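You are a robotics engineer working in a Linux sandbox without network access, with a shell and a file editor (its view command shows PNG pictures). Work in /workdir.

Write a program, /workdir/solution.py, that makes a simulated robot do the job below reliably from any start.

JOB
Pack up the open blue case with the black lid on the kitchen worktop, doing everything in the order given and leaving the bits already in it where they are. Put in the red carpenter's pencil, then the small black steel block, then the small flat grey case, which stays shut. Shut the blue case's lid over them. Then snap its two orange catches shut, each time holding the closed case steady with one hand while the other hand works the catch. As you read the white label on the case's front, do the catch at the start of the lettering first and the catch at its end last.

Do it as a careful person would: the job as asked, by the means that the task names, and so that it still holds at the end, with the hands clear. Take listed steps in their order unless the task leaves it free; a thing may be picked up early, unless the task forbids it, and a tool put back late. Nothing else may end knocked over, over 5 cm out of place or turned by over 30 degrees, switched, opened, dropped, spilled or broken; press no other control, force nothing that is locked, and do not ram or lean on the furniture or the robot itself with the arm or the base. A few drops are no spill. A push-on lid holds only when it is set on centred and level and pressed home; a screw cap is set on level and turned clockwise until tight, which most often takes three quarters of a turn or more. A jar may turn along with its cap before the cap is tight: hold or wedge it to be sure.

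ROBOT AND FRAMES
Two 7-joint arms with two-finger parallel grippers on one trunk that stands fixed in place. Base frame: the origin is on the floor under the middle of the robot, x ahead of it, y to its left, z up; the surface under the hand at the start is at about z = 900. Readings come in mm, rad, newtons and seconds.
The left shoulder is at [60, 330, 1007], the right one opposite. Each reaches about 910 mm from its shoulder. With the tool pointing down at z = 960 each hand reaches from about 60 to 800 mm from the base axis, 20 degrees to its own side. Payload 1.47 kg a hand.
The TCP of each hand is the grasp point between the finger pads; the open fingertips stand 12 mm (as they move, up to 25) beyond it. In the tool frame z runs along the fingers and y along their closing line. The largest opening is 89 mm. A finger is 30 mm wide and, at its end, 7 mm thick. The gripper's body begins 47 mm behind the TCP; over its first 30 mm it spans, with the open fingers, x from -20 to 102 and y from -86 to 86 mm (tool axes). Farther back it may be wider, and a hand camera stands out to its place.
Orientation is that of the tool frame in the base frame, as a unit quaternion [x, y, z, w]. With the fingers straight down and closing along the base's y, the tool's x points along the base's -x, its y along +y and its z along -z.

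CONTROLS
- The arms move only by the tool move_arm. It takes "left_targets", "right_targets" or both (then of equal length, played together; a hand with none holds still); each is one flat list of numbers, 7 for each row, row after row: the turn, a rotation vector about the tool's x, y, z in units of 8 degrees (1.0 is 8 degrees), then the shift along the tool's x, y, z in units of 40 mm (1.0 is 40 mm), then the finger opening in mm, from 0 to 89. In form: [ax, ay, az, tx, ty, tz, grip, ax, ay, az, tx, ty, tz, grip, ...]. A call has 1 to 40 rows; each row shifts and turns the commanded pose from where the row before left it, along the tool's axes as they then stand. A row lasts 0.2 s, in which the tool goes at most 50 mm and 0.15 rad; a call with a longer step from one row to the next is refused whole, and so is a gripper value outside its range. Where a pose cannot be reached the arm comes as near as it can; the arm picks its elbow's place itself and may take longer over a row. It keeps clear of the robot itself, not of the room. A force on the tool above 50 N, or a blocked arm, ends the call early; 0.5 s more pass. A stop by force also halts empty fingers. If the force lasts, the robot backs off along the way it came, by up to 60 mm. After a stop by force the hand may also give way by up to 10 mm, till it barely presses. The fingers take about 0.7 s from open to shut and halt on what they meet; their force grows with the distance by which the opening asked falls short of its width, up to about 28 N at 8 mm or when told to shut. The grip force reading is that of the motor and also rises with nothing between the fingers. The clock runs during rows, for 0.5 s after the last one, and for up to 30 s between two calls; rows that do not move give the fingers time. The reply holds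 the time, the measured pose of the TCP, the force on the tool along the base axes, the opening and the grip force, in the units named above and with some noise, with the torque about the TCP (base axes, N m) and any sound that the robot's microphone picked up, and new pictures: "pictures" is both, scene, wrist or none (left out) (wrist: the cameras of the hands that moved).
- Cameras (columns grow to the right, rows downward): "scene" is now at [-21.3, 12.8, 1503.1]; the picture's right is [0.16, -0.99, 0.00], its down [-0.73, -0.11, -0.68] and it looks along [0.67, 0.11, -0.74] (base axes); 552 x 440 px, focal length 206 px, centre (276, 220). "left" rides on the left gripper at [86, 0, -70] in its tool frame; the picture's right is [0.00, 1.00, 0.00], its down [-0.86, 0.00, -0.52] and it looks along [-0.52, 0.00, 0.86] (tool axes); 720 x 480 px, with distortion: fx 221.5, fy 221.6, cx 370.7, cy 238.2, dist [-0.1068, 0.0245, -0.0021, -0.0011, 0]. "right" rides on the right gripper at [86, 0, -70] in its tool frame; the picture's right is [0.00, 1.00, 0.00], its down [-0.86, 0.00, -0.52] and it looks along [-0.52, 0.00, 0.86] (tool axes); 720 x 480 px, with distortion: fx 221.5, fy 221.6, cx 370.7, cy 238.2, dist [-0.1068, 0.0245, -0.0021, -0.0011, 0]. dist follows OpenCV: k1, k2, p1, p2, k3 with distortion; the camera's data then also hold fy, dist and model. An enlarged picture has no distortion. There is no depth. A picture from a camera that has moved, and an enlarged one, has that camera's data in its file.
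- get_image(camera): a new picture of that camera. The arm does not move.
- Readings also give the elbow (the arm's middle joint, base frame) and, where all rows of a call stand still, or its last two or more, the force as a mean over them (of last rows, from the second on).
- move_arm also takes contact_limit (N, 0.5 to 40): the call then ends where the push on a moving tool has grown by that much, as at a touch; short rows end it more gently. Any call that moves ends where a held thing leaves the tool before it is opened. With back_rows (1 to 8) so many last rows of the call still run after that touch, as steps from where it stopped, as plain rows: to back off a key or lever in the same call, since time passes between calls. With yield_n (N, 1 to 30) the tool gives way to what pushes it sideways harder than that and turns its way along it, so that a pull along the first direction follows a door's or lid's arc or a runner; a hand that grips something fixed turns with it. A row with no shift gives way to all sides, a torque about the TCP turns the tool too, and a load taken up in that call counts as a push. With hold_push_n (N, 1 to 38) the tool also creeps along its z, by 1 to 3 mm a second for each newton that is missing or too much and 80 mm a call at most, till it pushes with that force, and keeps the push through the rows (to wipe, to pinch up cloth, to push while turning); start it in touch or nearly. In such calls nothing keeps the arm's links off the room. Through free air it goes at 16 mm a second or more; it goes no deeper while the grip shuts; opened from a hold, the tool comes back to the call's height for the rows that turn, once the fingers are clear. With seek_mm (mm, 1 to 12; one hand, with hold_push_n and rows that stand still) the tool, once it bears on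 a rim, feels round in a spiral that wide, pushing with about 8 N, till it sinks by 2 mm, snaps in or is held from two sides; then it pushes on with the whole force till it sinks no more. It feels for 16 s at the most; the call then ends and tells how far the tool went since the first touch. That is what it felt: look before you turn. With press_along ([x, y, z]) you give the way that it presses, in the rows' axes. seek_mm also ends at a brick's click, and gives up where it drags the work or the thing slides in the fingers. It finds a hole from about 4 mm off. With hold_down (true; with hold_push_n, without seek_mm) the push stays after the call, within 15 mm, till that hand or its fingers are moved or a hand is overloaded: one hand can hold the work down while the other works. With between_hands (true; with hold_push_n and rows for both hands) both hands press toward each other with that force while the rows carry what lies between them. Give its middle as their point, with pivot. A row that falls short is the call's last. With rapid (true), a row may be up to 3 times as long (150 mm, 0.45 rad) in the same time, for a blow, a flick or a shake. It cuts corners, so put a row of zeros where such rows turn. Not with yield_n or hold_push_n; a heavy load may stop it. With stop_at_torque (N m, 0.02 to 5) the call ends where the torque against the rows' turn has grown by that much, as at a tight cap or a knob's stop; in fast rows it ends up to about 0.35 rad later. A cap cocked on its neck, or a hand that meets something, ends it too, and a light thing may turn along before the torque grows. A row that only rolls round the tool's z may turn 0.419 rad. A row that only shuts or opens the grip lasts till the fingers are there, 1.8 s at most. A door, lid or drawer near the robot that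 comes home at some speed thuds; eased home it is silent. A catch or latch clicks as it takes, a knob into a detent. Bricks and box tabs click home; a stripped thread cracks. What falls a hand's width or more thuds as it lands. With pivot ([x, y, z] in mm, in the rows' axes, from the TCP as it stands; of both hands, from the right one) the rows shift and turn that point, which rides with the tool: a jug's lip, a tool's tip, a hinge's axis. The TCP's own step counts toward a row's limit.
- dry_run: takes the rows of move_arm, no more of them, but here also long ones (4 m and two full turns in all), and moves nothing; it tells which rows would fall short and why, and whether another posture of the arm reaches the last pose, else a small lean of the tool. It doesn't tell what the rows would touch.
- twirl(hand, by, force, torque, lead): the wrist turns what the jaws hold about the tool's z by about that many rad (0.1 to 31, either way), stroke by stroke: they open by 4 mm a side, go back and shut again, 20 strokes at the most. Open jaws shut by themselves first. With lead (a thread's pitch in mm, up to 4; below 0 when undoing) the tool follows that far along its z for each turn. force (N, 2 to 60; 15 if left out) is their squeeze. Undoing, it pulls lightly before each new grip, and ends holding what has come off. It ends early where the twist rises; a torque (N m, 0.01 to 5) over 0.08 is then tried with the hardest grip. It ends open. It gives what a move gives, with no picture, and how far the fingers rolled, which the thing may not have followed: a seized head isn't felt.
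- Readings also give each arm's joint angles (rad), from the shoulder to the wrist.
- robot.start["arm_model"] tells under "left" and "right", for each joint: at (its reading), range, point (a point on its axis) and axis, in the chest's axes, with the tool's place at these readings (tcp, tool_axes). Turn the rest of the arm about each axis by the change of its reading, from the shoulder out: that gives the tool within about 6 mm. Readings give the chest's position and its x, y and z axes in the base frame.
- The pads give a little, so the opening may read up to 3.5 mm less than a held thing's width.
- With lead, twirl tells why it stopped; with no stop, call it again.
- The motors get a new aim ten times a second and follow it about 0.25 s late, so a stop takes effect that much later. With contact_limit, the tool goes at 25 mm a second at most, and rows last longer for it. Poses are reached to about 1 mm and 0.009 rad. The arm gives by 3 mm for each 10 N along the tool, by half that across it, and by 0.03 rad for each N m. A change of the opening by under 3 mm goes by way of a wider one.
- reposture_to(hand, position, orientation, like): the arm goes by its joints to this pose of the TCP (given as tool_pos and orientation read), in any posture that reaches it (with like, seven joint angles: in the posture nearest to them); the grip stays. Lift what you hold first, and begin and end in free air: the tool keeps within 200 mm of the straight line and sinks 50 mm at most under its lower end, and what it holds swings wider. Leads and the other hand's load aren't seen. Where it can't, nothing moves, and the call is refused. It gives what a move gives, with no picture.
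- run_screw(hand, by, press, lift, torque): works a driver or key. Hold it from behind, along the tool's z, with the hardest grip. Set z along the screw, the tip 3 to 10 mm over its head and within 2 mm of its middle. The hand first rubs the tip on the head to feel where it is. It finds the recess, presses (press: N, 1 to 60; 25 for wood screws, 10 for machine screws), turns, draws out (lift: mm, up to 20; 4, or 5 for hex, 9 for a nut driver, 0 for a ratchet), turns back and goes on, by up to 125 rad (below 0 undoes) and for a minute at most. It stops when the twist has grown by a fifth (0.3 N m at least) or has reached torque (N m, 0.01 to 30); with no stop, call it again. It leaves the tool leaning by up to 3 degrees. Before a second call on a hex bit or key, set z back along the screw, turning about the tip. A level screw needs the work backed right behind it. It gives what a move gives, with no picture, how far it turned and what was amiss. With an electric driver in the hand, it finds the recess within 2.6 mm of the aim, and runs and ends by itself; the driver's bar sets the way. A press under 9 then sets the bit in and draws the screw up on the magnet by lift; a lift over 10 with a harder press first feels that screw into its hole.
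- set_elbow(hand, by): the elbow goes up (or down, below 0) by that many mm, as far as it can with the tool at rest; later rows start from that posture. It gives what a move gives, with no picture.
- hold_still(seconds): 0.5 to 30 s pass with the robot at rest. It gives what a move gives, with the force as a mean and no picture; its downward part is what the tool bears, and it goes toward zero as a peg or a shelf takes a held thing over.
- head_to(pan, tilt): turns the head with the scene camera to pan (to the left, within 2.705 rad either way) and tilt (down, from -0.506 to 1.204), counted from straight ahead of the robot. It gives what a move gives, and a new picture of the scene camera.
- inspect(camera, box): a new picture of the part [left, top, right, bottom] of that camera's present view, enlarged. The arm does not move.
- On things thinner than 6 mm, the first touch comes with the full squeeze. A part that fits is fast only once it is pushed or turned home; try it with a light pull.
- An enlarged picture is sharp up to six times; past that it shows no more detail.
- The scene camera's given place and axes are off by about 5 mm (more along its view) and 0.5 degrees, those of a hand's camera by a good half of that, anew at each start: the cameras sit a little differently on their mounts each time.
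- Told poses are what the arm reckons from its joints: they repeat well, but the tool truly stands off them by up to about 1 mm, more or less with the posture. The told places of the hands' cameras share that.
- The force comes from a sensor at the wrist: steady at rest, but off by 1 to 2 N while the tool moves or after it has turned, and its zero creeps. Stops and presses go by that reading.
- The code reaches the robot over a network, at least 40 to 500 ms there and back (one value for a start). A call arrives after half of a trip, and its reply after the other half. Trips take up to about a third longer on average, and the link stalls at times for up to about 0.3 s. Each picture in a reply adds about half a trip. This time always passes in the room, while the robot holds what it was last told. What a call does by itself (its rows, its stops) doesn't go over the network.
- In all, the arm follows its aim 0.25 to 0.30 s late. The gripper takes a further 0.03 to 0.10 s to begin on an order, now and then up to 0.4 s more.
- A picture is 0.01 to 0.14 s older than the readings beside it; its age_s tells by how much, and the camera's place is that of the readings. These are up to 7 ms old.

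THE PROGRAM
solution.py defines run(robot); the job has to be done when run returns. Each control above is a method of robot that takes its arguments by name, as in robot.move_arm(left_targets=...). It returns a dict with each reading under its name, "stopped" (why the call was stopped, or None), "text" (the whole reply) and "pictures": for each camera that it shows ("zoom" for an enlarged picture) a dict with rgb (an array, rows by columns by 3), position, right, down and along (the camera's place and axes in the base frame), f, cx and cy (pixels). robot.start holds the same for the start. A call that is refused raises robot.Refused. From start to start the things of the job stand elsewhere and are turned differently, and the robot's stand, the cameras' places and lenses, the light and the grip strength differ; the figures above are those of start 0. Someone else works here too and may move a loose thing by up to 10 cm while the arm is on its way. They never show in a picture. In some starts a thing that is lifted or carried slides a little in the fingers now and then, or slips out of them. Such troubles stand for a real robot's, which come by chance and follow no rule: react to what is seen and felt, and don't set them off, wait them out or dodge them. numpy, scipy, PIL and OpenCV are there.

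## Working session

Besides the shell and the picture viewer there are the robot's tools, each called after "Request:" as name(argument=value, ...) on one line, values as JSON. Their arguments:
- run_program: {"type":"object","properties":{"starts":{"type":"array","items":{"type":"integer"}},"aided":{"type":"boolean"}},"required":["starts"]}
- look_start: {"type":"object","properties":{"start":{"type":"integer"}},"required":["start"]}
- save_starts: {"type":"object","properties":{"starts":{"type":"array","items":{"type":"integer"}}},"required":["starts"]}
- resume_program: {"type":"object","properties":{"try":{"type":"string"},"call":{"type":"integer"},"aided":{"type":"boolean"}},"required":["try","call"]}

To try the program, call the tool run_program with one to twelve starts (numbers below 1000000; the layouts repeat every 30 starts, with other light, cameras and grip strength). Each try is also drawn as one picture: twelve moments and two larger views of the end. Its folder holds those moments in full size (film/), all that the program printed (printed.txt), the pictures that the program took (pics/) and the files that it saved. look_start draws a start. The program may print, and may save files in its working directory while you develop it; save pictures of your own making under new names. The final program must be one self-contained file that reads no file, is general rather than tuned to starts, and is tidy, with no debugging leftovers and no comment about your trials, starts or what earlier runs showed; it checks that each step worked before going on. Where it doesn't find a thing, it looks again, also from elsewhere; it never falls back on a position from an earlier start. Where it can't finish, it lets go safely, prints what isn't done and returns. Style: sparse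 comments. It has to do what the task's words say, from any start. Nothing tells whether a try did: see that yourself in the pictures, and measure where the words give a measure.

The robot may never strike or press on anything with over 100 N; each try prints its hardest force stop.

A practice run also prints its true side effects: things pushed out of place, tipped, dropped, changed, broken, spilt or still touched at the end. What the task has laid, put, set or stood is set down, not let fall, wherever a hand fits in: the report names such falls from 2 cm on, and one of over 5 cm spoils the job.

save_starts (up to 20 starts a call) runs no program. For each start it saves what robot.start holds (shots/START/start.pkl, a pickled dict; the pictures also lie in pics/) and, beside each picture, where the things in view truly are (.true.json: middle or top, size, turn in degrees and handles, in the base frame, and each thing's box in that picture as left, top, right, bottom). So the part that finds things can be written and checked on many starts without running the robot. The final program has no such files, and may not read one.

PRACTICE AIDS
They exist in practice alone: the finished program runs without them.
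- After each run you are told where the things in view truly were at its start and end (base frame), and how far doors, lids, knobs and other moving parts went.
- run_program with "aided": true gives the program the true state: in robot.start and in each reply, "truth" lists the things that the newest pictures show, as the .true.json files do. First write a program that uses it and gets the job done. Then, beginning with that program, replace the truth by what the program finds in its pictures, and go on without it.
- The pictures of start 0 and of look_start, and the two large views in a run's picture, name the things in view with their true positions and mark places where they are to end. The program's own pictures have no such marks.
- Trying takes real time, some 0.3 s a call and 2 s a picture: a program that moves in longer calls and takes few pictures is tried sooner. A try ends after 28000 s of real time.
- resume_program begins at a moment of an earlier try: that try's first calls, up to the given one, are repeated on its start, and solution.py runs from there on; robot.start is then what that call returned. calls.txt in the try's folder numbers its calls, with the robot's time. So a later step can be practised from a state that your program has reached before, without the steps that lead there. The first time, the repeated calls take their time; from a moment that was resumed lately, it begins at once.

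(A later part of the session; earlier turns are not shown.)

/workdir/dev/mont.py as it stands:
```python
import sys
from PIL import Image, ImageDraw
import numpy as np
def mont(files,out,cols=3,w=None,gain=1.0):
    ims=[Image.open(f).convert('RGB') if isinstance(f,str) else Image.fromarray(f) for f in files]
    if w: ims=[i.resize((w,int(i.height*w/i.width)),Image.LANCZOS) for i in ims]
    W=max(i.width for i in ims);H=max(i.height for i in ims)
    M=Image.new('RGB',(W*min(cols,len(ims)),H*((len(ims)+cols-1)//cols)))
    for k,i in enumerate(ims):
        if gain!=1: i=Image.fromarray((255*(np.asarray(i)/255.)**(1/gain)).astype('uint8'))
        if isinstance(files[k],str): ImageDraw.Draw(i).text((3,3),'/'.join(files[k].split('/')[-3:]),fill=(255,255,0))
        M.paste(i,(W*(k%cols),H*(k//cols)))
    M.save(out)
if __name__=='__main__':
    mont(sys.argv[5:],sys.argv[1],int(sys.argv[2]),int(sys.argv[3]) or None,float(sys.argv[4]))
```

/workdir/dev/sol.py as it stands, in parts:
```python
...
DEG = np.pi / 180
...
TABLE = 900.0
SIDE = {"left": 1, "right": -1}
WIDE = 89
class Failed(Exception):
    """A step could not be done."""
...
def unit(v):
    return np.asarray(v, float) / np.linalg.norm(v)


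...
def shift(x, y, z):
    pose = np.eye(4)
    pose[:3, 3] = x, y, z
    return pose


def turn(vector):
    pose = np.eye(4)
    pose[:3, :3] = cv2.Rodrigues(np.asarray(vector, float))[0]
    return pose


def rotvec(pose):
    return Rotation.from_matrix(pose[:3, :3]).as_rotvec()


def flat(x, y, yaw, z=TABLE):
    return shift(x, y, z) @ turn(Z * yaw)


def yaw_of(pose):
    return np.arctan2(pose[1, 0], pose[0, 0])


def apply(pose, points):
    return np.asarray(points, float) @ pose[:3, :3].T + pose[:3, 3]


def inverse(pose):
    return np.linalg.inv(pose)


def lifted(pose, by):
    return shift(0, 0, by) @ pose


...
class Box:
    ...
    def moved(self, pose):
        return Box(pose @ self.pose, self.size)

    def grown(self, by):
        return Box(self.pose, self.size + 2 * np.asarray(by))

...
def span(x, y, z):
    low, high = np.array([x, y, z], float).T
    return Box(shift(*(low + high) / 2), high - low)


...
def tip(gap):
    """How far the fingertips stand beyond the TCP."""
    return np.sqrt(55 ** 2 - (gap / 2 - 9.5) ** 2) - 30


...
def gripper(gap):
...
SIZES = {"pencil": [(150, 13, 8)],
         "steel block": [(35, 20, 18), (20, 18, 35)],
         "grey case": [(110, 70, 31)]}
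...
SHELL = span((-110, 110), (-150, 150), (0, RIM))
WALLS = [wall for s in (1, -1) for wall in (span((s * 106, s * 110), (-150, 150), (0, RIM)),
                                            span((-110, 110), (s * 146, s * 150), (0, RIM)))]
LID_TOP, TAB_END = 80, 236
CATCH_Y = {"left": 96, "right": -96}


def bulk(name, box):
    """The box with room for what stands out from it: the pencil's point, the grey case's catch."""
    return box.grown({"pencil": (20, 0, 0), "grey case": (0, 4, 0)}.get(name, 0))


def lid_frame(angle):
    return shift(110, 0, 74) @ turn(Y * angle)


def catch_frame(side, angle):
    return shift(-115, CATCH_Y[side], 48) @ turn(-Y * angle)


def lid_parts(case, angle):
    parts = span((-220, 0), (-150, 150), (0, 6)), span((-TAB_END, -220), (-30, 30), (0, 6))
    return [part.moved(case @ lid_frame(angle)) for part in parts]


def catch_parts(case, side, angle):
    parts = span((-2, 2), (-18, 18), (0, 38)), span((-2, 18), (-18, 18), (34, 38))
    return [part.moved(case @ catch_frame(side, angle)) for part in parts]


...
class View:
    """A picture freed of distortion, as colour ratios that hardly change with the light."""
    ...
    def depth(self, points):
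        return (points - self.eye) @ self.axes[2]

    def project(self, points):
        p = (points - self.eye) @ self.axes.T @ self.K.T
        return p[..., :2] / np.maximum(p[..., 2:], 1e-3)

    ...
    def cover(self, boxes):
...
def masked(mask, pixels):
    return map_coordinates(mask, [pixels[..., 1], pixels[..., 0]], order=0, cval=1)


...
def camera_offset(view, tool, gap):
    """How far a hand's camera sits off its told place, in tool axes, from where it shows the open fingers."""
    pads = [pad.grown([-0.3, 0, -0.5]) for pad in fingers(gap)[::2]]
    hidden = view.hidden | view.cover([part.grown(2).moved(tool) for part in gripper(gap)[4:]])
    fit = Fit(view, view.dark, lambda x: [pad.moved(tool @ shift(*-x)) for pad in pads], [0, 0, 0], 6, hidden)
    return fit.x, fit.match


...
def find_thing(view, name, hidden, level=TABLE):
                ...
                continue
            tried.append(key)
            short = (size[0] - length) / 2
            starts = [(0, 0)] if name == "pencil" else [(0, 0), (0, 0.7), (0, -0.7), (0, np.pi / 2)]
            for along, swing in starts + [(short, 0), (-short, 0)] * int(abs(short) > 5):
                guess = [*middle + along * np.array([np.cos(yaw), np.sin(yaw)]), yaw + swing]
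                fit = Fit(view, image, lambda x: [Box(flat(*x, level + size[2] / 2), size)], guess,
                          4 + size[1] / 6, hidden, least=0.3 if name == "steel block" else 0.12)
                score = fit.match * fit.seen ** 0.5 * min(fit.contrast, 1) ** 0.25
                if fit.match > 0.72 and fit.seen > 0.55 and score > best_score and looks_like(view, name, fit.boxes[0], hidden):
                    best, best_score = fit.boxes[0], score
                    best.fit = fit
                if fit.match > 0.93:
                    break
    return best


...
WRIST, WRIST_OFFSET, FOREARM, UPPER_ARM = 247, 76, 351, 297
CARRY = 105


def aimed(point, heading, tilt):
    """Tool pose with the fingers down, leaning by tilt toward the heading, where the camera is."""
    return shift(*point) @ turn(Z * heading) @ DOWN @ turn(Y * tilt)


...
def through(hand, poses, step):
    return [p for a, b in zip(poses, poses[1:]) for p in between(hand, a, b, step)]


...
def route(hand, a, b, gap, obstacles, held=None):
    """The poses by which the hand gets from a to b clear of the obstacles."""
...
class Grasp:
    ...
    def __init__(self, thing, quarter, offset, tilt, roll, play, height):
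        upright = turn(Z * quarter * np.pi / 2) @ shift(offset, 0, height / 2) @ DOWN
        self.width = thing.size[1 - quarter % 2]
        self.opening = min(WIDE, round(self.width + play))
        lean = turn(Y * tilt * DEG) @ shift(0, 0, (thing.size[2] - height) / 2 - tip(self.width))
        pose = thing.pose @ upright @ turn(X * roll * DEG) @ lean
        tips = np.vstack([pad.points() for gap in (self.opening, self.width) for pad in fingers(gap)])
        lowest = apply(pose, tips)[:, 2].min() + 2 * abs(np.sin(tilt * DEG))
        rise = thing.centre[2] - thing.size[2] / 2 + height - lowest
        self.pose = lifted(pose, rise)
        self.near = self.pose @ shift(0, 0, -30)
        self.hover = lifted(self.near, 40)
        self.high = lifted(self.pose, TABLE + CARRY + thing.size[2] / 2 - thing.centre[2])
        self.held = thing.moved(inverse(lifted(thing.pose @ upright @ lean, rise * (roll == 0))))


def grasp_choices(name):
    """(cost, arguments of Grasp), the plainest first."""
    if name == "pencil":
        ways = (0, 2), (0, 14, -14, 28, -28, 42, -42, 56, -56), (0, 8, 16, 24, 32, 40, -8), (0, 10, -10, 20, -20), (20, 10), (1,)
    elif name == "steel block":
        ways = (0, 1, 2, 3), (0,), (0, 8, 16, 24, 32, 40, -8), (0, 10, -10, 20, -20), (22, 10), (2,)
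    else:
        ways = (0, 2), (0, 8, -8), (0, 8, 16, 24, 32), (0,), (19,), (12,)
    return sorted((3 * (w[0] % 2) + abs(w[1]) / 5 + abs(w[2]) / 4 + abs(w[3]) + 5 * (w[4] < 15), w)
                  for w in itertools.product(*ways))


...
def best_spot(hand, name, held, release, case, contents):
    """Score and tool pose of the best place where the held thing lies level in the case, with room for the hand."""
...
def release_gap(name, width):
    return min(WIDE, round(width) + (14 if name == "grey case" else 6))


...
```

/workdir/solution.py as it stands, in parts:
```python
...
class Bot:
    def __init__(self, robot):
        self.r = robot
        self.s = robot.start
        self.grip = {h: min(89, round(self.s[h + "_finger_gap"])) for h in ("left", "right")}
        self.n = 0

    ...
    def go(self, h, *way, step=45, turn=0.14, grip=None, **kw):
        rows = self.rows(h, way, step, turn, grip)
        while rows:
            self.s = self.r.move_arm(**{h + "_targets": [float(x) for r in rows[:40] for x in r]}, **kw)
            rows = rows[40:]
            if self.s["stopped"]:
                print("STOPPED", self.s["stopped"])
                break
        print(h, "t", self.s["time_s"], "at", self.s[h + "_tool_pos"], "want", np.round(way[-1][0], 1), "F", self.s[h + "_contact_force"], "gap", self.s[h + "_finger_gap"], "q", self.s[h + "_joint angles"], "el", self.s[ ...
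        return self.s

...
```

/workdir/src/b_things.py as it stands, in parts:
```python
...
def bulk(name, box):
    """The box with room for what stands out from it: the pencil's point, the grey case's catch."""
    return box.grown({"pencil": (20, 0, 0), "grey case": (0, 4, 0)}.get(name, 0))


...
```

```bash
cd /workdir && sed -i 's/(0, 8, 16, 24, 32, 40, -8), (0, 10, -10, 20, -20), (20, 10), (1,)/(0, 8, 16, 24, 32, -8), (0, 10, -10, 20, -20), (20, 10), (1,)/' src/d_plan.py
cat > src/e_rig.py <<'E'


# The robot

class Rig:
    def __init__(self, robot):
        self.robot, self.now, self.heard = robot, robot.start, ""
        self.opening = dict.fromkeys(SIDE, WIDE)
        self.offsets = {hand: [] for hand in SIDE}

    def pose(self, hand):
        return shift(*self.now[hand + "_tool_pos"]) @ turn(Rotation.from_quat(self.now[hand + "_orientation"]).as_rotvec())

    def gap(self, hand):
        return int(np.clip(round(self.now[hand + "_finger_gap"]), 0, WIDE))

    def miss(self, hand, pose):
        return np.linalg.norm((self.pose(hand) - pose)[:3, 3])

    def play(self, hand, steps, **options):
        """Runs the steps as rows, and tells whether all of them ran."""
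        rows = [[*rotvec(s) / (8 * DEG), *s[:3, 3] / 40, self.opening[hand]] for s in steps]
        self.heard = ""
        for i in range(0, len(rows), 40):
            self.now = self.robot.move_arm(**{hand + "_targets": np.ravel(rows[i:i + 40]).tolist()}, **options)
            self.heard += "".join(line for line in self.now["text"].splitlines() if line.startswith("heard"))
            if self.now["stopped"]:
                return False
        return True

    def move(self, hand, *poses, step=35, **options):
        path = [self.pose(hand)]
        path += through(hand, [*path, *poses], step)
        return self.play(hand, [inverse(a) @ b for a, b in zip(path, path[1:])], **options)

    def rest(self, hand, rows=5, **options):
        return self.play(hand, [np.eye(4)] * rows, **options)

    def grip(self, hand, opening):
        self.opening[hand] = opening
        self.rest(hand)

    def view(self, hand):
        picture = self.robot.get_image(camera=hand)["pictures"][hand]
        tool, gap, offsets = self.pose(hand), self.gap(hand), self.offsets[hand]
        if gap >= WIDE - 1:
            offset, match = camera_offset(View(picture), tool, gap)
            if match > 0.85:
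                offsets.append(offset)
        view = View(picture, tool[:3, :3] @ np.median(offsets or [np.zeros(3)], 0))
        view.hidden |= view.cover([part.grown(1.5).moved(tool) for part in gripper(gap)])
        return view
E
cat > src/f_job.py <<'E'


# The job

def other(hand):
    return "left" if hand == "right" else "right"


class Job:
    def __init__(self, robot):
        self.rig = Rig(robot)
        self.case, self.lid, self.catches = None, LID_OPEN, dict.fromkeys(SIDE, CATCH_OPEN)
        self.loose, self.packed, self.bits, self.held = {}, {}, [], dict.fromkeys(SIDE)

    def case_parts(self):
        if self.case is None:
            return []
        parts = [wall.moved(self.case) for wall in WALLS] + lid_parts(self.case, self.lid)
        return parts + [part for side in SIDE for part in catch_parts(self.case, side, self.catches[side])]

    def obstacles(self, but=None):
        return [CUPBOARD] + self.case_parts() + [bulk(name, box) for name, box in self.loose.items() if name != but]

    def contents(self):
        return self.bits + [bulk(name, box) for name, box in self.packed.items()]

    def go(self, hand, *poses, **options):
        if not self.rig.move(hand, *poses, **options):
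            raise Failed(f"the {hand} hand was stopped: {self.rig.now['stopped']}")
        if self.rig.miss(hand, poses[-1]) > 5:
            self.rig.move(hand, poses[-1], **options)
        if self.rig.miss(hand, poses[-1]) > 10:
            raise Failed(f"the {hand} hand fell short of its aim")

    def travel(self, hand, pose, step=35):
        gap = max(self.rig.gap(hand), self.rig.opening[hand])
        way = route(hand, self.rig.pose(hand), pose, gap, self.obstacles() + [WORKTOP], self.held[hand])
        self.go(hand, *way, step=step)

    def park(self, hand):
        pose = aimed([400, 420 * SIDE[hand], TABLE + 250], 0, LOOK_DOWN)
        if self.rig.miss(hand, pose) > 20:
            self.travel(hand, pose)

    def look(self, hand):
        """Takes a picture and notes where the case and the loose things are."""
        view = self.rig.view(hand)
        if self.held[hand]:
            view.hidden |= view.cover([self.held[hand].grown(6).moved(self.rig.pose(hand))])
        case = find_case(view, self.case)
        if case is not None:
            self.case = case
        view.shows_case = case is not None
        if self.case is not None and not self.held[hand]:
            hidden = view.hidden | view.cover([b.grown(2) for b in self.case_parts() + [SHELL.moved(self.case)]])
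            for name in SIZES:
                if name not in self.packed:
                    box = find_thing(view, name, hidden)
                    if box:
                        self.loose[name] = box
                    elif name in self.loose and in_plain_view(view, self.loose[name], hidden):
                        del self.loose[name]
        return view

    def survey(self):
        for hand in SIDE:
            self.look(hand)
        for hand in SIDE:
            self.park(hand)
            self.look(hand)
        if self.case is None:
            raise Failed("the blue case was not found")
        self.bits = find_bits(self.look_inside("left"), self.case)

    def look_inside(self, hand):
        self.park(other(hand))
        for _ in range(3):
            pose = self.case @ aimed([-98, 0, 160], 0, LOOK_DOWN)
            self.travel(hand, pose)
            view = self.look(hand)
            if view.shows_case and self.rig.miss(hand, self.case @ shift(-98, 0, 160)) < 25:
                return view
        raise Failed("the inside of the case could not be seen")

    def search(self, name):
        for (x, y), hand in itertools.product(LOOKOUTS, SIDE):
            if name in self.loose:
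                break
            self.park(other(hand))
            self.travel(hand, aimed([x, y * SIDE[hand], TABLE + 250], 0, LOOK_DOWN))
            self.look(hand)
        if name not in self.loose:
            raise Failed(f"the {name} was not found")
        return self.loose[name]

    def take(self, name):
        thing = None
        for _ in range(6):
            last, thing = thing, self.search(name)
            hand, grasp = plan_transfer(name, thing, self.case, self.contents(), self.obstacles(but=name))
            if grasp is None:
                raise Failed(f"no hand can get at the {name}")
            self.park(other(hand))
            self.travel(hand, grasp.hover)
            if last and np.linalg.norm(thing.centre - last.centre) < 12:
                break
            self.look(hand)
        else:
            raise Failed(f"the {name} was not seen in the same place twice")
        self.rig.grip(hand, grasp.opening)
        self.rig.move(hand, grasp.near, grasp.pose @ shift(0, 0, -6), step=5, contact_limit=5)
        if self.rig.miss(hand, grasp.pose) < 9:
            self.rig.move(hand, lifted(grasp.pose, -3 * grasp.on_surface), step=2, contact_limit=3)
            print("touch", (self.rig.pose(hand) - grasp.pose)[:3, 3], self.rig.now["stopped"])
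        if self.rig.miss(hand, grasp.pose) > 6:
            self.rig.move(hand, grasp.near, grasp.hover, step=15)
            raise Failed(f"the fingers met something beside the {name}")
        if self.rig.now["stopped"]:
            self.rig.move(hand, lifted(self.rig.pose(hand), 1))
        self.rig.grip(hand, 0)
        print("grip", self.rig.now[hand + "_finger_gap"], (self.rig.pose(hand) - grasp.pose)[:3, 3], self.rig.now[hand + "_contact_force"])
        if not self.holds(hand, grasp):
            self.rig.grip(hand, grasp.opening)
            self.rig.move(hand, grasp.near, grasp.hover, step=15)
            raise Failed(f"the fingers missed the {name}")
        self.held[hand] = grasp.held
        del self.loose[name]
        self.go(hand, grasp.high, step=15)
        return hand, grasp

    def holds(self, hand, grasp):
        return -6 <= self.rig.gap(hand) - grasp.width <= 3

    def put(self, name, hand, grasp):
        release, spot = release_gap(name, grasp.width), None
        for _ in range(4):
            last, spot = spot, best_spot(hand, name, grasp.held, release, self.case, self.contents())[1]
            if spot is None:
                raise Failed(f"there is no room for the {name}")
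            above = lifted(spot, grasp.high[2, 3] - spot[2, 3])
            self.travel(hand, above, step=22)
            if not self.holds(hand, grasp):
                raise Failed(f"the {name} slipped out")
            if last is not None and np.linalg.norm((spot - last)[:3, 3]) < 10:
                break
            self.look(hand)
        if self.rig.move(hand, lifted(spot, 8), step=5, contact_limit=4):
            self.rig.move(hand, lifted(spot, -12), step=2, contact_limit=3)
        print("put", (self.rig.pose(hand) - spot)[:3, 3], self.rig.now["stopped"], self.rig.now[hand + "_contact_force"])
        if self.rig.pose(hand)[2, 3] > spot[2, 3] + 14:
            raise Failed(f"the {name} met something on its way in")
        self.packed[name] = grasp.held.moved(inverse(self.case) @ self.rig.pose(hand))
        self.rig.grip(hand, release)
        self.held[hand] = None
        self.go(hand, self.rig.pose(hand) @ shift(0, 0, -25), step=8)
        self.go(hand, lifted(self.rig.pose(hand), above[2, 3] - self.rig.pose(hand)[2, 3]), step=20)
        self.rig.grip(hand, WIDE)
        self.look_inside(hand)

    def pack(self, name):
        self.put(name, *self.take(name))

    def shut_lid(self):
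        def at_edge(angle, back=0):
            lid, along = lid_frame(angle * DEG), unit([0.34, -0.94, -0.15])
            pose, across = shift(*apply(lid, [-180, 150, 3]) - back * along), unit(np.cross(along, lid[:3, 0]))
            pose[:3, :3] = np.c_[np.cross(across, along), across, along]
            return self.case @ pose

        def under_tab(angle, drop=0, back=0):
            point = apply(lid_frame(angle * DEG), [-TAB_END - 8, 0, 0]) - [back, 0, drop]
            return self.case @ aimed(point, 10 * DEG, 45 * DEG) @ shift(-15.5, 0, 0)

        self.park("right")
        self.rig.opening["right"] = 0
        self.travel("left", at_edge(95, 70))
        self.look("left")
        self.travel("left", at_edge(95, 70))
        self.go("left", at_edge(95), step=5, contact_limit=4)
        self.rig.opening["left"] = 36
        self.go("left", *[at_edge(angle) for angle in range(90, 29, -5)], step=12)
        self.lid = 27 * DEG
        self.travel("right", under_tab(22, 10, 50))
        self.go("right", under_tab(22, 10), under_tab(22), step=10)
        self.go("left", at_edge(22), step=6)
        self.rig.opening["left"] = 50
        self.go("left", at_edge(22, 70), step=15)
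        self.go("right", *[under_tab(angle) for angle in range(20, 3, -4)], step=6)
        self.go("right", under_tab(0), under_tab(0, 10), step=3)
        self.go("right", under_tab(0, 10, 30), under_tab(0, -60, 50), step=15)
        self.lid = 0
        self.rig.view("right")
        self.rig.view("left")
        self.park("left")
        self.rig.opening["right"] = WIDE
        self.travel("right", self.case @ aimed([-180, 0, 160], 0, LOOK_DOWN))
        self.rig.view("right")

    def snap(self, side):
        holder = other(side)

        def on_lid(height):
            return self.case @ aimed([-55, 85 * SIDE[holder], LID_TOP + height], 0, 0) @ shift(0, 0, -tip(0))

        def on_catch(angle, out=0):
            point = apply(catch_frame(side, angle * DEG), [-2, 0, 32]) - [out, 0, 0]
            return self.case @ aimed(point, 0, 25 * DEG) @ shift(-15, 0, 1 - tip(0))

        self.rig.opening = dict.fromkeys(SIDE, 0)
        self.park(side)
        self.travel(holder, on_lid(40))
        self.rig.view(holder)
        self.go(holder, on_lid(12), step=10)
        if self.rig.move(holder, on_lid(-8), step=2, contact_limit=3):
            raise Failed("the lid was not felt")
        print("lid", (self.rig.pose(holder) - on_lid(0))[:3, 3])
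        self.rig.rest(holder, hold_push_n=20, hold_down=True)
        self.travel(side, lifted(on_catch(45, 40), 70))
        self.rig.view(side)
        self.go(side, on_catch(45, 40), on_catch(45, 18), step=12)
        self.rig.view(side)
        for angle in (45, 30, 20, 15, 10, 5, 0, -5):
            free = self.rig.move(side, on_catch(angle), step=3, contact_limit=5)
            print("catch", angle, self.rig.heard, self.rig.now[side + "_contact_force"], self.rig.now[holder + "_contact_force"])
            if "click" in self.rig.heard or not free:
                break
        self.catches[side] = 0
        self.go(side, on_catch(30, 30), lifted(on_catch(45, 40), 70), step=12)
        self.rig.view(side)
        self.go(holder, on_lid(60), step=12)


def run(robot):
    job = Job(robot)
    job.survey()
    for name in SIZES:
        job.pack(name)
    job.shut_lid()
    for side in SIDE:
        job.snap(side)
    for hand in SIDE:
        job.park(hand)
E
python3 - <<'E'
p='/workdir/src/b_things.py'; s=open(p).read()
s=s.replace('''CATCH_Y = {"left": 96, "right": -96}
''','''CATCH_Y = {"left": 96, "right": -96}
LID_OPEN, CATCH_OPEN = 95 * DEG, 45 * DEG
WORKTOP = span((200, 1100), (-1000, 1000), (TABLE - 100, TABLE))
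CUPBOARD = span((540, 1100), (-1000, 1000), (TABLE + 470, TABLE + 900))
''')
open(p,'w').write(s)
p='/workdir/src/d_plan.py'; s=open(p).read()
s=s.replace("CARRY = 105\n","CARRY = 105\nLOOK_DOWN = 31 * DEG\nLOOKOUTS = (400, 420), (330, 200), (560, 440)\n")
s=s.replace("        self.opening = min(WIDE, round(self.width + play))\n","        self.opening, self.on_surface = min(WIDE, round(self.width + play)), height < 2\n")
open(p,'w').write(s)
p='/workdir/src/c_see.py'; s=open(p).read()
s=s.replace("min(fit.contrast, 1) ** 0.25","np.clip(fit.contrast, 0, 1) ** 0.25")
s+='''

def in_plain_view(view, box, hidden):
    points = box.points(10)
    return np.linalg.norm(box.centre - view.eye) < 300 and (view.depth(points) > 20).all() \\
        and masked(hidden, view.project(points)).mean() < 0.3
'''
open(p,'w').write(s)
E
cat > src/z_dev.py <<'E'


# ---- development hooks ----
import pickle, time, traceback
np.set_printoptions(precision=1, suppress=True, linewidth=200)
NM = {'pencil': 'carpenter pencil', 'steel block': 'steel spacer', 'grey case': 'driver bit case'}
STUB = False
_run, _view, _plan = run, Rig.view, plan_transfer
G = {"n": 0, "calls": 0}


class Spy:
    def __init__(self, robot):
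        self.r, self.start, self.Refused = robot, robot.start, robot.Refused

    def __getattr__(self, name):
        def call(**kw):
            rep = getattr(self.r, name)(**kw)
            G["calls"] += 1
            G["rep"] = rep
            if name == "move_arm":
                h = "left" if "left_targets" in kw else "right"
                heard = [l for l in rep["text"].splitlines() if l.startswith("heard")]
                with open("moves.txt", "a") as f:
                    print(G["calls"], h, rep["time_s"], len(kw[h + "_targets"]) // 7, rep[h + "_tool_pos"], "F", rep[h + "_contact_force"], "gap", rep[h + "_finger_gap"], "q", rep[h + "_joint angles"], "el", rep[h + "_elbow"], heard, rep["stopped"], file=f)
                if heard or (rep["stopped"] and "as much as was asked" not in rep["stopped"]):
                    print("  #", G["calls"], h, rep["time_s"], rep[h + "_tool_pos"], heard, rep["stopped"])
            return rep
        return call


def view(self, hand):
    v = _view(self, hand)
    rep, job = G["rep"], G["job"]
    G["truth"] = rep.get("truth")
    where = [f.name for f in traceback.extract_stack() if f.name in dir(Job)]
    pic = dict(rep["pictures"][hand]); pic.pop("rgb")
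    G.setdefault("log", []).append(dict(call=G["calls"], hand=hand, pic=pic, tool=self.pose(hand), gap=self.gap(hand), truth=G["truth"], where=where,
        offsets=list(self.offsets[hand]), packed={n: (b.pose, b.size) for n, b in job.packed.items()}, case=job.case, lid=job.lid, catches=dict(job.catches),
        held=job.held[hand] and (job.held[hand].pose, job.held[hand].size)))
    pickle.dump(G["log"], open("views.pkl", "wb"))
    return v


def plan_transfer(name, thing, *a):
    t = time.time()
    hand, grasp = _plan(name, thing, *a)
    print("plan", G["calls"], name, thing.centre, round(yaw_of(thing.pose) / DEG), hand, grasp and grasp.info, f"{time.time() - t:.1f}s")
    return hand, grasp


Rig.view = view
if STUB:
    def _t(name):
        return [t for t in G["truth"] if t["name"] == name and "centre" in t]

    def find_case(view, last=None):
        for t in _t("boring bit case"):
            return flat(*t["centre"][:2], (t["yaw"] + 90) * DEG)

    def find_thing(view, name, hidden):
        for t in _t(NM[name]):
            return Box(flat(*t["centre"][:2], t["yaw"] * DEG, 900 + SIZES[name][0][2] / 2), SIZES[name][0])

    def find_bits(view, case):
        return [b for u in (-55, 0, 55) for v in (-60, 60) for b in (span((u - 11, u + 11), (v - 41, v - 25), (4, 27)), span((u - 5, u + 5), (v - 25, v + 41), (11, 21)))]


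def run(robot):
    init = Job.__init__

    def keep(self, r):
        G["job"] = self
        init(self, r)
    Job.__init__ = keep
    t = time.time()
    try:
        _run(Spy(robot))
    except Exception:
        print(traceback.format_exc()[-900:])
    Job.__init__ = init
    print("calls", G["calls"], "time", G["rep"]["time_s"], "real", round(time.time() - t), "cpu", round(time.process_time()))
E
cat > dev/mk.sh <<'E'
cd /workdir; cat src/[a-y]_*.py > dev/sol.py; cat src/[a-z]_*.py > solution.py
if [ "$1" = stub ]; then sed -i 's/^STUB = False/STUB = True/' solution.py; fi
python3 -c "import ast;ast.parse(open('solution.py').read())"
E
sh dev/mk.sh stub
```

```text
(no output)
```

Request:
run_program(starts=[0], aided=true)

```text
start 0: the program ran to its end; ended at 131 s after 57 calls; force stops 0; side effects: none; picture: runs/009_start0/film.png
truly, at the start (base frame, mm): carpenter pencil middle [325.0, 335.0, 904.0], turned 93.0 degrees; boring bit case top [540.0, 102.0, 905.0], turned -90.0 degrees; steel spacer middle [475.0, -271.0, 909.0], turned 170.0 degrees; driver bit case middle [532.0, -122.0, 911.0], turned 97.0 degrees; boring bit case lid middle [662.0, 102.0, 1085.0], turned to 95.0 degrees (shut 0.0, open 105.0); boring bit case middle [540.0, 102.0, 935.0], turned -90.0 degrees; left case catch middle [408.0, 198.0, 966.0], turned to 45.0 degrees (shut 0.0, open 80.0); right case catch middle [408.0, 6.0, 966.0], turned to 45.0 degrees (shut 0.0, open 80.0); work glove middle [643.0, -199.0, 1463.0]; driver bit case lid middle [532.0, -122.0, 929.0], turned to -0.0 degrees (shut 0.0, open 105.0)
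truly, at the end (base frame, mm): carpenter pencil middle [512.0, 98.0, 909.0], turned 90.0 degrees; boring bit case top [540.0, 102.0, 905.0], turned -90.0 degrees; steel spacer middle [539.0, -19.0, 914.0], turned 0.0 degrees; driver bit case middle [529.0, -122.0, 911.0], turned 97.0 degrees; boring bit case lid middle [663.0, 102.0, 1085.0], turned to 95.1 degrees (shut 0.0, open 105.0); boring bit case middle [540.0, 102.0, 935.0], turned -90.0 degrees; left case catch middle [408.0, 198.0, 966.0], turned to 45.0 degrees (shut 0.0, open 80.0); right case catch middle [408.0, 6.0, 966.0], turned to 45.0 degrees (shut 0.0, open 80.0); driver bit case lid middle [529.0, -122.0, 929.0], turned to -0.0 degrees (shut 0.0, open 105.0); driver bit case catch middle [566.0, -118.0, 928.0], turned to -0.0 degrees (shut 0.0, open 80.0); boring bit middle [540.0, 42.0, 916.0], turned -92.0 degrees; boring bit middle [484.0, 41.0, 916.0], turned -92.0 degrees; boring bit middle [596.0, 40.0, 916.0], turned -91.0 degrees; boring bit middle [540.0, 161.0, 916.0], turned -88.0 degrees; boring bit middle [485.0, 161.0, 916.0], turned -86.0 degrees; boring bit middle [595.0, 161.0, 916.0], turned -91.0 degrees
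truly, parts that move: boring bit case lid turns from 0 (shut) to 105 (open) degrees: 95 at the start, 95 to 95.1 on the way, 95.1 at the end; left case catch turns from 0 (shut) to 80 (open) degrees: 45 at the start, 45 to 45 on the way, 45 at the end; right case catch turns from 0 (shut) to 80 (open) degrees: 45 at the start, 45 to 45 on the way, 45 at the end; driver bit case lid turns from 0 (shut) to 105 (open) degrees: -0 at the start, -0 to -0 on the way, -0 at the end; driver bit case catch turns from 0 (shut) to 80 (open) degrees: -0 at the start, -0 to -0 on the way, -0 at the end
plan 8 pencil [325. 335. 904.] 93 left ((0, 0, 0, 0, 20, 1), np.float64(79.1), np.float64(4.4), np.float64(0.0)) 0.1s
plan 10 pencil [325. 335. 904.] 93 left ((0, 0, 0, 0, 20, 1), np.float64(79.1), np.float64(4.4), np.float64(0.0)) 0.1s
touch [-0.1  0.1 -1.4] stopped in row 5 (left hand): the force on the tool changed by as much as was asked; the commanded pose now lies on the row's line, as far along as the tool got
grip 12.8 [-0.3  0.3 -0.3] [-0.1, 0.0, -0.3]
put [-0.1  0.3  0.4] stopped in row 6 (left hand): the force on the tool changed by as much as was asked; the commanded pose now lies on the row's line, as far along as the tool got [-0.1, -0.2, 0.4]
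plan 28 steel block [ 475. -271.  909.] 170 right ((1, 0, 0, 0, 22, 2), np.float64(57.3), np.float64(5.4), np.float64(3.0)) 0.2s
plan 31 steel block [ 475. -271.  909.] 170 right ((1, 0, 0, 0, 22, 2), np.float64(57.3), np.float64(5.4), np.float64(3.0)) 0.2s
touch [0.4 0.8 0.1] None
grip 34.7 [ 0.3 -0.1 -0.2] [-0.3, -0.1, 0.1]
put [ 0.5 -0.5  0.9] stopped in row 6 (right hand): the force on the tool changed by as much as was asked; the commanded pose now lies on the row's line, as far along as the tool got [0.0, 0.1, 0.4]
plan 48 grey case [ 532.  -122.   915.5] 97 right ((0, 0, 0, 0, 19, 12), np.float64(29.2), np.float64(1.7), np.float64(0.0)) 0.1s
plan 50 grey case [ 532.  -122.   915.5] 97 right ((0, 0, 0, 0, 19, 12), np.float64(29.2), np.float64(1.7), np.float64(0.0)) 0.0s
touch [ 0.7 -0.3 -0.1] None
grip 75.5 [ 0.2 -0.2  0.1] [0.3, -0.1, 0.1]
Traceback (most recent call last):
  File "solution.py", line 962, in run
    _run(Spy(robot))
    ~~~~^^^^^^^^^^^^
  File "solution.py", line 879, in run
    job.pack(name)
    ~~~~~~~~^^^^^^
  File "solution.py", line 803, in pack
    self.put(name, *self.take(name))
                    ~~~~~~~~~^^^^^^
  File "solution.py", line 767, in take
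    raise Failed(f"the fingers missed the {name}")
<run_path>.Failed: the fingers missed the grey case

calls 57 time 130.6 real 269 cpu 4
```

```bash
cd /workdir && ls runs/009_start0/pics/*.png | tr '\n' ' '; python3 dev/mont.py dev/m.png 4 480 1.4 $(ls runs/009_start0/pics/*.png | tail -n +6); cut -c1-210 runs/009_start0/moves.txt
```

```text
runs/009_start0/pics/000_left.png runs/009_start0/pics/000_right.png runs/009_start0/pics/000_scene.png runs/009_start0/pics/001_left.png runs/009_start0/pics/002_right.png runs/009_start0/pics/005_left.png runs/009_start0/pics/008_right.png runs/009_start0/pics/010_left.png runs/009_start0/pics/013_left.png runs/009_start0/pics/025_left.png runs/009_start0/pics/037_left.png runs/009_start0/pics/041_right.png runs/009_start0/pics/052_right.png runs/009_start0/pics/064_right.png runs/009_start0/pics/066_right.png 3 left 8.1 32 [398.7, 420.4, 1149.6] F [-1.1, 0.7, 0.5] gap 88.8 q [-0.066, -0.843, -0.185, 2.388, -0.026, 1.056, -0.216] el [-125.1, 327.0, 1240.0] [] None
5 right 15.9 32 [400.7, -419.8, 1149.2] F [0.4, -0.4, 0.1] gap 88.8 q [-0.173, -0.824, -0.119, 2.386, 0.065, 1.056, -0.295] el [-117.9, -305.1, 1244.0] [] None
7 left 19.3 10 [442.1, 100.5, 1061.0] F [-0.8, 0.9, 0.8] gap 88.8 q [-0.056, -0.546, 0.621, 2.374, 0.035, 0.759, 0.55] el [-54.0, 293.0, 1280.0] [] None
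9 left 25.1 22 [325.3, 335.7, 995.1] F [-0.4, 0.4, -0.1] gap 88.8 q [-0.447, -0.801, 0.325, 2.583, 0.239, 1.337, 1.351] el [-91.2, 239.1, 1246.9] [] None
11 left 26.6 1 [325.6, 335.0, 995.3] F [-0.5, 0.6, 0.2] gap 88.8 q [-0.447, -0.791, 0.326, 2.574, 0.237, 1.344, 1.353] el [-89.0, 240.1, 1248.1] [] None
12 left 28.9 5 [325.2, 334.9, 995.5] F [-0.4, 0.4, 0.1] gap 32.8 q [-0.445, -0.794, 0.325, 2.576, 0.239, 1.344, 1.353] el [-90.0, 240.0, 1248.0] [] None
13 left 32.3 13 [325.4, 334.7, 932.6] F [0.2, 0.2, 0.5] gap 32.8 q [-0.426, -0.763, 0.37, 2.738, 0.279, 1.143, 1.349] el [-83.9, 243.8, 1252.9] [] None
14 left 34.2 5 [324.9, 335.1, 924.5] F [-0.3, 0.2, 0.3] gap 32.8 q [-0.424, -0.754, 0.375, 2.758, 0.284, 1.119, 1.347] el [-82.0, 244.0, 1254.0] [] stopped in row 5 (left hand): the force on the tool changed by
15 left 35.2 1 [324.7, 335.3, 925.7] F [-0.1, -0.2, -0.2] gap 32.8 q [-0.424, -0.757, 0.374, 2.756, 0.284, 1.121, 1.349] el [-83.0, 243.9, 1254.0] [] None
16 left 37.3 5 [324.7, 335.3, 925.6] F [-0.1, 0.0, -0.3] gap 12.8 q [-0.426, -0.757, 0.375, 2.756, 0.284, 1.121, 1.356] el [-82.9, 244.0, 1252.9] [] None
17 left 39.7 8 [325.0, 334.3, 1030.8] F [-0.1, 0.0, -0.8] gap 12.8 q [-0.447, -0.792, 0.307, 2.477, 0.211, 1.44, 1.365] el [-90.1, 241.0, 1248.0] [] None
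18 left 44.0 16 [511.8, 97.3, 1032.6] F [0.0, 0.0, -0.3] gap 12.8 q [-0.372, 0.141, 0.906, 1.747, -0.115, 1.299, 2.131] el [143.0, 318.1, 1293.0] [] None
20 left 45.4 1 [511.8, 98.8, 1030.8] F [-0.2, 0.0, 0.0] gap 12.8 q [-0.365, 0.155, 0.904, 1.735, -0.126, 1.316, 2.136] el [147.1, 319.0, 1290.9] [] None
21 left 49.9 19 [511.4, 98.7, 937.7] F [0.2, 0.1, 0.0] gap 12.8 q [-0.365, 0.239, 0.902, 1.936, -0.213, 1.072, 2.199] el [169.1, 327.0, 1284.1] [] None
22 left 51.9 10 [511.9, 98.3, 930.3] F [-0.1, -0.2, 0.4] gap 12.8 q [-0.358, 0.251, 0.895, 1.946, -0.222, 1.052, 2.204] el [171.9, 327.9, 1282.9] [] stopped in row 6 (left hand): the force on the tool changed b
23 left 53.9 5 [511.9, 98.3, 930.3] F [0.1, -0.1, -0.3] gap 18.9 q [-0.356, 0.251, 0.895, 1.944, -0.223, 1.052, 2.206] el [171.9, 327.9, 1282.9] [] None
24 left 55.4 4 [511.4, 97.7, 955.0] F [-0.2, -0.1, -0.3] gap 18.9 q [-0.363, 0.215, 0.901, 1.904, -0.187, 1.114, 2.182] el [162.9, 325.0, 1286.0] [] None
25 left 57.0 4 [511.3, 98.5, 1031.2] F [0.3, -0.1, -0.1] gap 18.9 q [-0.36, 0.152, 0.899, 1.737, -0.122, 1.312, 2.135] el [146.0, 319.1, 1291.9] [] None
26 left 59.4 5 [511.2, 98.3, 1031.0] F [0.0, 0.2, -0.2] gap 88.8 q [-0.36, 0.154, 0.899, 1.737, -0.122, 1.314, 2.136] el [147.0, 319.1, 1292.1] [] None
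27 left 63.6 17 [442.5, 102.0, 1060.2] F [-0.4, 0.0, 0.2] gap 88.8 q [-0.073, -0.557, 0.632, 2.381, 0.058, 0.752, 0.529] el [-56.1, 290.0, 1277.9] [] None
29 left 67.2 10 [399.3, 420.8, 1149.7] F [-0.4, 0.0, -0.1] gap 88.8 q [-0.086, -0.838, -0.176, 2.388, -0.009, 1.056, -0.234] el [-123.0, 323.2, 1241.1] [] None
30 right 71.8 19 [475.1, -270.7, 997.1] F [0.1, -0.3, 0.8] gap 88.8 q [-0.534, -0.234, 0.621, 2.152, 0.147, 1.183, 1.765] el [52.9, -290.1, 1302.0] [] None
32 right 73.5 1 [475.0, -271.0, 995.6] F [0.2, -0.7, 0.4] gap 88.8 q [-0.534, -0.232, 0.621, 2.155, 0.147, 1.18, 1.763] el [52.9, -290.1, 1302.0] [] None
33 right 75.6 5 [475.0, -271.0, 995.6] F [0.0, -0.5, 0.7] gap 56.8 q [-0.534, -0.232, 0.621, 2.155, 0.147, 1.18, 1.763] el [52.9, -290.1, 1302.0] [] None
34 right 79.0 13 [474.3, -271.6, 932.3] F [0.0, 0.2, 0.0] gap 56.8 q [-0.527, -0.162, 0.644, 2.286, 0.119, 0.99, 1.789] el [71.0, -300.2, 1302.9] [] None
35 right 80.3 3 [475.4, -270.2, 926.5] F [0.2, 0.1, -0.2] gap 56.8 q [-0.525, -0.148, 0.649, 2.293, 0.11, 0.97, 1.799] el [74.0, -301.8, 1303.0] [] None
36 right 82.5 5 [475.3, -271.1, 926.2] F [-0.3, -0.1, 0.1] gap 34.7 q [-0.527, -0.141, 0.649, 2.285, 0.105, 0.979, 1.803] el [76.1, -303.0, 1302.9] [] None
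37 right 84.8 8 [474.2, -270.6, 1032.4] F [-0.3, 0.0, -0.5] gap 34.7 q [-0.515, -0.248, 0.588, 2.066, 0.141, 1.288, 1.766] el [49.0, -290.0, 1301.9] [] None
38 right 92.5 34 [538.0, -17.4, 1032.1] F [0.2, -0.1, -0.7] gap 34.7 q [-0.099, 0.463, 0.908, 1.422, -0.367, 1.431, -0.763] el [223.0, -305.0, 1255.0] [] None
40 right 93.9 1 [538.1, -18.7, 1030.8] F [0.0, -0.2, -0.7] gap 34.7 q [-0.105, 0.461, 0.908, 1.429, -0.365, 1.426, -0.764] el [223.0, -305.0, 1255.0] [] None
41 right 98.5 19 [538.4, -18.0, 938.0] F [-0.1, -0.2, -0.4] gap 34.7 q [-0.138, 0.518, 0.895, 1.639, -0.431, 1.194, -0.714] el [237.8, -313.0, 1244.9] [] None
42 right 100.3 10 [538.5, -18.5, 931.3] F [0.0, 0.1, 0.4] gap 34.7 q [-0.138, 0.522, 0.888, 1.653, -0.436, 1.176, -0.71] el [237.9, -314.0, 1244.9] [] stopped in row 6 (right hand): the force on the tool change
43 right 102.5 5 [538.6, -18.5, 931.3] F [-0.2, 0.2, -0.2] gap 40.8 q [-0.138, 0.522, 0.89, 1.653, -0.438, 1.176, -0.717] el [239.1, -314.1, 1245.0] [] None
44 right 104.1 4 [538.1, -18.0, 956.8] F [0.0, 0.2, -0.1] gap 40.8 q [-0.138, 0.497, 0.902, 1.609, -0.414, 1.234, -0.735] el [231.9, -312.1, 1249.1] [] None
45 right 105.6 4 [538.3, -18.2, 1031.3] F [0.1, 0.3, -0.1] gap 40.8 q [-0.106, 0.461, 0.911, 1.428, -0.368, 1.426, -0.771] el [222.9, -305.8, 1254.9] [] None
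46 right 107.8 5 [538.7, -18.1, 1031.4] F [0.2, 0.1, -0.3] gap 88.8 q [-0.103, 0.464, 0.911, 1.424, -0.37, 1.428, -0.77] el [222.8, -305.0, 1254.9] [] None
47 right 112.0 17 [442.8, 102.4, 1060.2] F [0.6, 0.2, -0.2] gap 88.8 q [0.267, 0.136, 0.78, 1.784, -0.649, 1.056, 1.306] el [124.1, -274.0, 1292.0] [] None
49 right 117.0 18 [532.0, -121.9, 1001.1] F [-0.2, 0.1, 0.5] gap 88.8 q [-0.12, 0.162, 0.579, 1.775, -0.096, 1.236, -1.213] el [152.9, -312.1, 1289.0] [] None
51 right 118.5 1 [532.2, -122.0, 999.9] F [0.0, 0.1, -0.1] gap 88.8 q [-0.124, 0.159, 0.578, 1.782, -0.087, 1.229, -1.21] el [153.0, -313.1, 1289.0] [] None
52 right 120.2 5 [532.2, -122.0, 999.9] F [0.1, 0.0, -0.2] gap 88.8 q [-0.124, 0.159, 0.579, 1.782, -0.087, 1.229, -1.21] el [153.0, -313.1, 1289.0] [] None
53 right 123.6 13 [532.0, -121.7, 936.6] F [0.2, -0.3, 0.2] gap 88.8 q [-0.182, 0.223, 0.641, 1.906, -0.147, 1.063, -1.175] el [169.9, -317.9, 1283.1] [] None
54 right 124.9 3 [532.7, -122.3, 930.6] F [0.2, 0.0, 0.2] gap 88.8 q [-0.176, 0.225, 0.637, 1.92, -0.162, 1.04, -1.164] el [169.9, -317.9, 1283.1] [] None
55 right 126.9 5 [532.2, -122.2, 930.8] F [0.3, -0.1, 0.1] gap 75.5 q [-0.176, 0.222, 0.639, 1.923, -0.161, 1.04, -1.166] el [169.9, -317.9, 1283.1] [] None
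56 right 128.8 5 [532.2, -122.2, 930.8] F [0.0, -0.2, 0.1] gap 88.8 q [-0.176, 0.223, 0.639, 1.923, -0.161, 1.04, -1.166] el [169.9, -317.9, 1283.1] [] None
57 right 130.6 5 [531.9, -121.8, 1000.8] F [0.3, 0.0, 0.1] gap 88.8 q [-0.183, 0.166, 0.644, 1.778, -0.101, 1.23, -1.203] el [153.9, -314.9, 1289.1] [] None
```

View /workdir/dev/m.png

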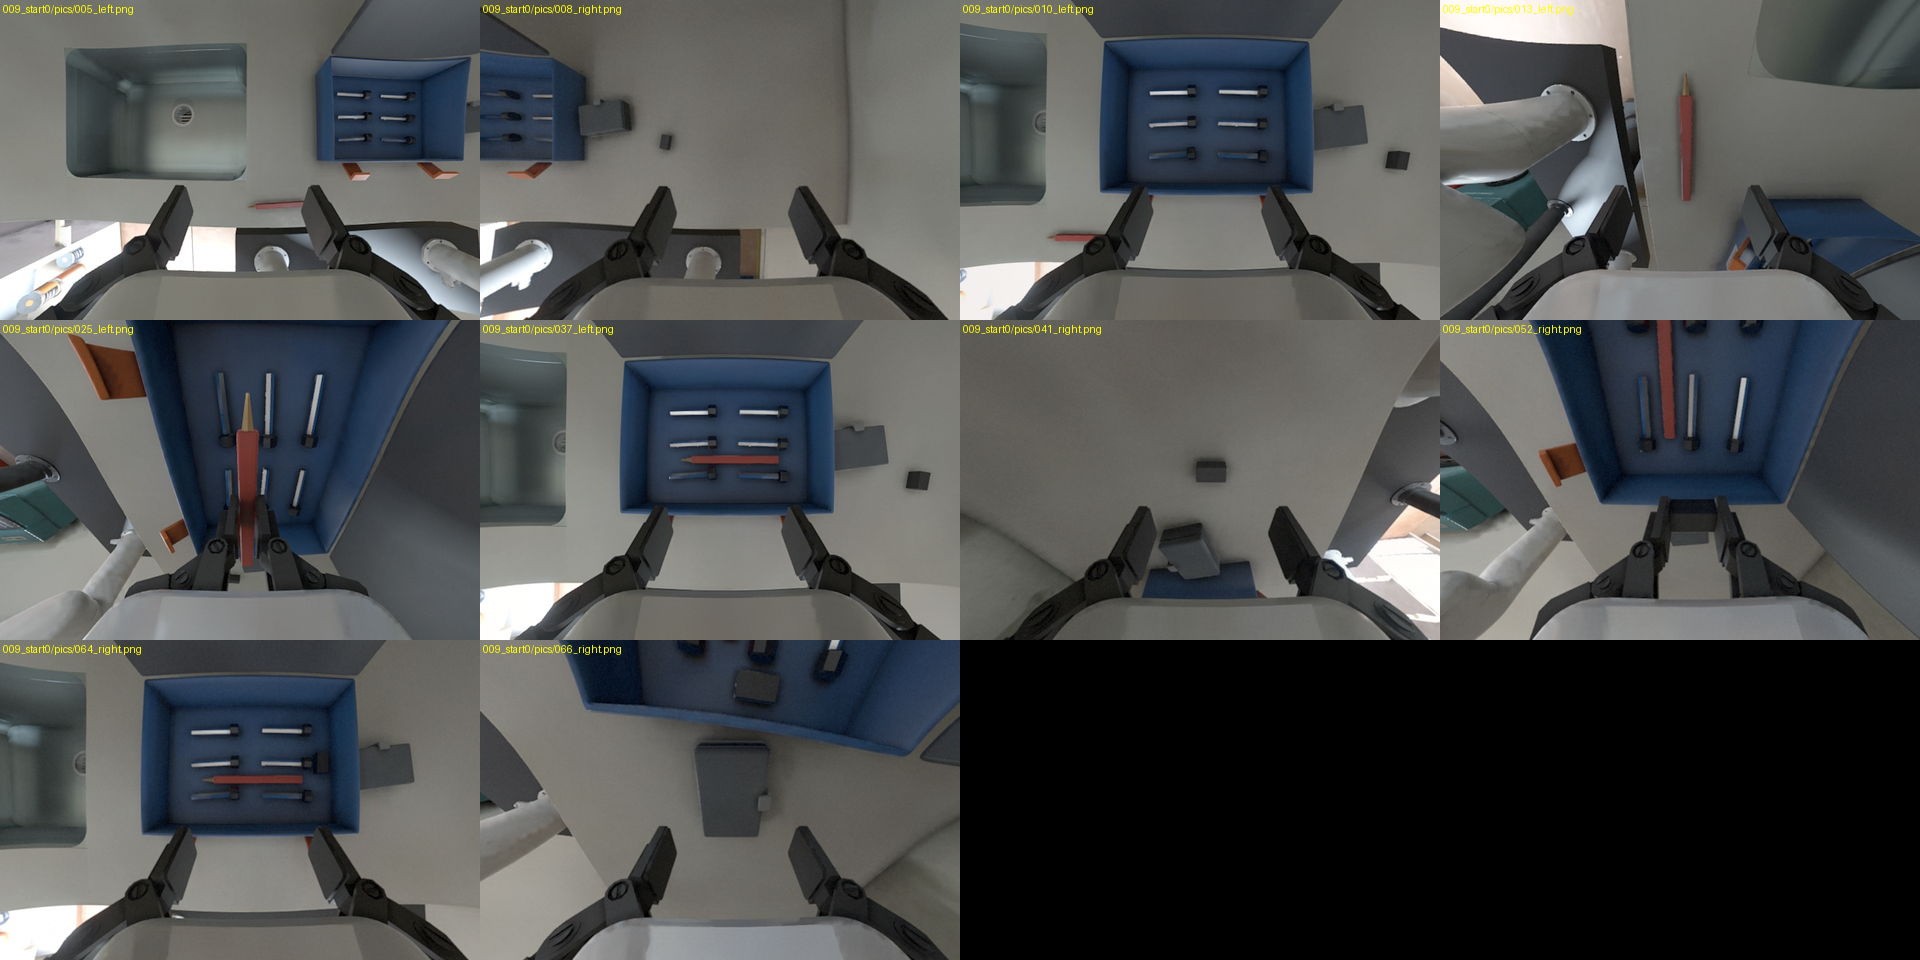

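```bash
cd /workdir && python3 - <<'E'
p='src/z_dev.py'; s=open(p).read()
s=s.replace('''            return Box(flat(*t["centre"][:2], t["yaw"] * DEG, 900 + SIZES[name][0][2] / 2), SIZES[name][0])
''','''            b = Box(flat(*t["centre"][:2], t["yaw"] * DEG, 900 + SIZES[name][0][2] / 2), SIZES[name][0])
            return Box(b.pose @ shift(0, -3, 0), (110, 76, 31)) if name == "grey case" else b
''')
s=s.replace("grasp and grasp.info,","*(grasp.info if grasp else ()),")
open(p,'w').write(s)
p='src/b_things.py'; s=open(p).read()
s=s.replace('''    """The box with room for what stands out from it: the pencil's point, the grey case's catch."""
    return box.grown({"pencil": (20, 0, 0), "grey case": (0, 4, 0)}.get(name, 0))
''','''    """The box with room for the pencil's point."""
    return box.grown((20 * (name == "pencil"), 0, 0))
''')
open(p,'w').write(s)
p='src/f_job.py'; s=open(p).read()
s=s.replace('''[:3, 3], self.rig.now["stopped"]''','''[:3, 3], bool(self.rig.now["stopped"])''').replace("-6 <= self.rig.gap","-8 <= self.rig.gap")
open(p,'w').write(s)
E
sh dev/mk.sh stub
```

```text
(no output)
```

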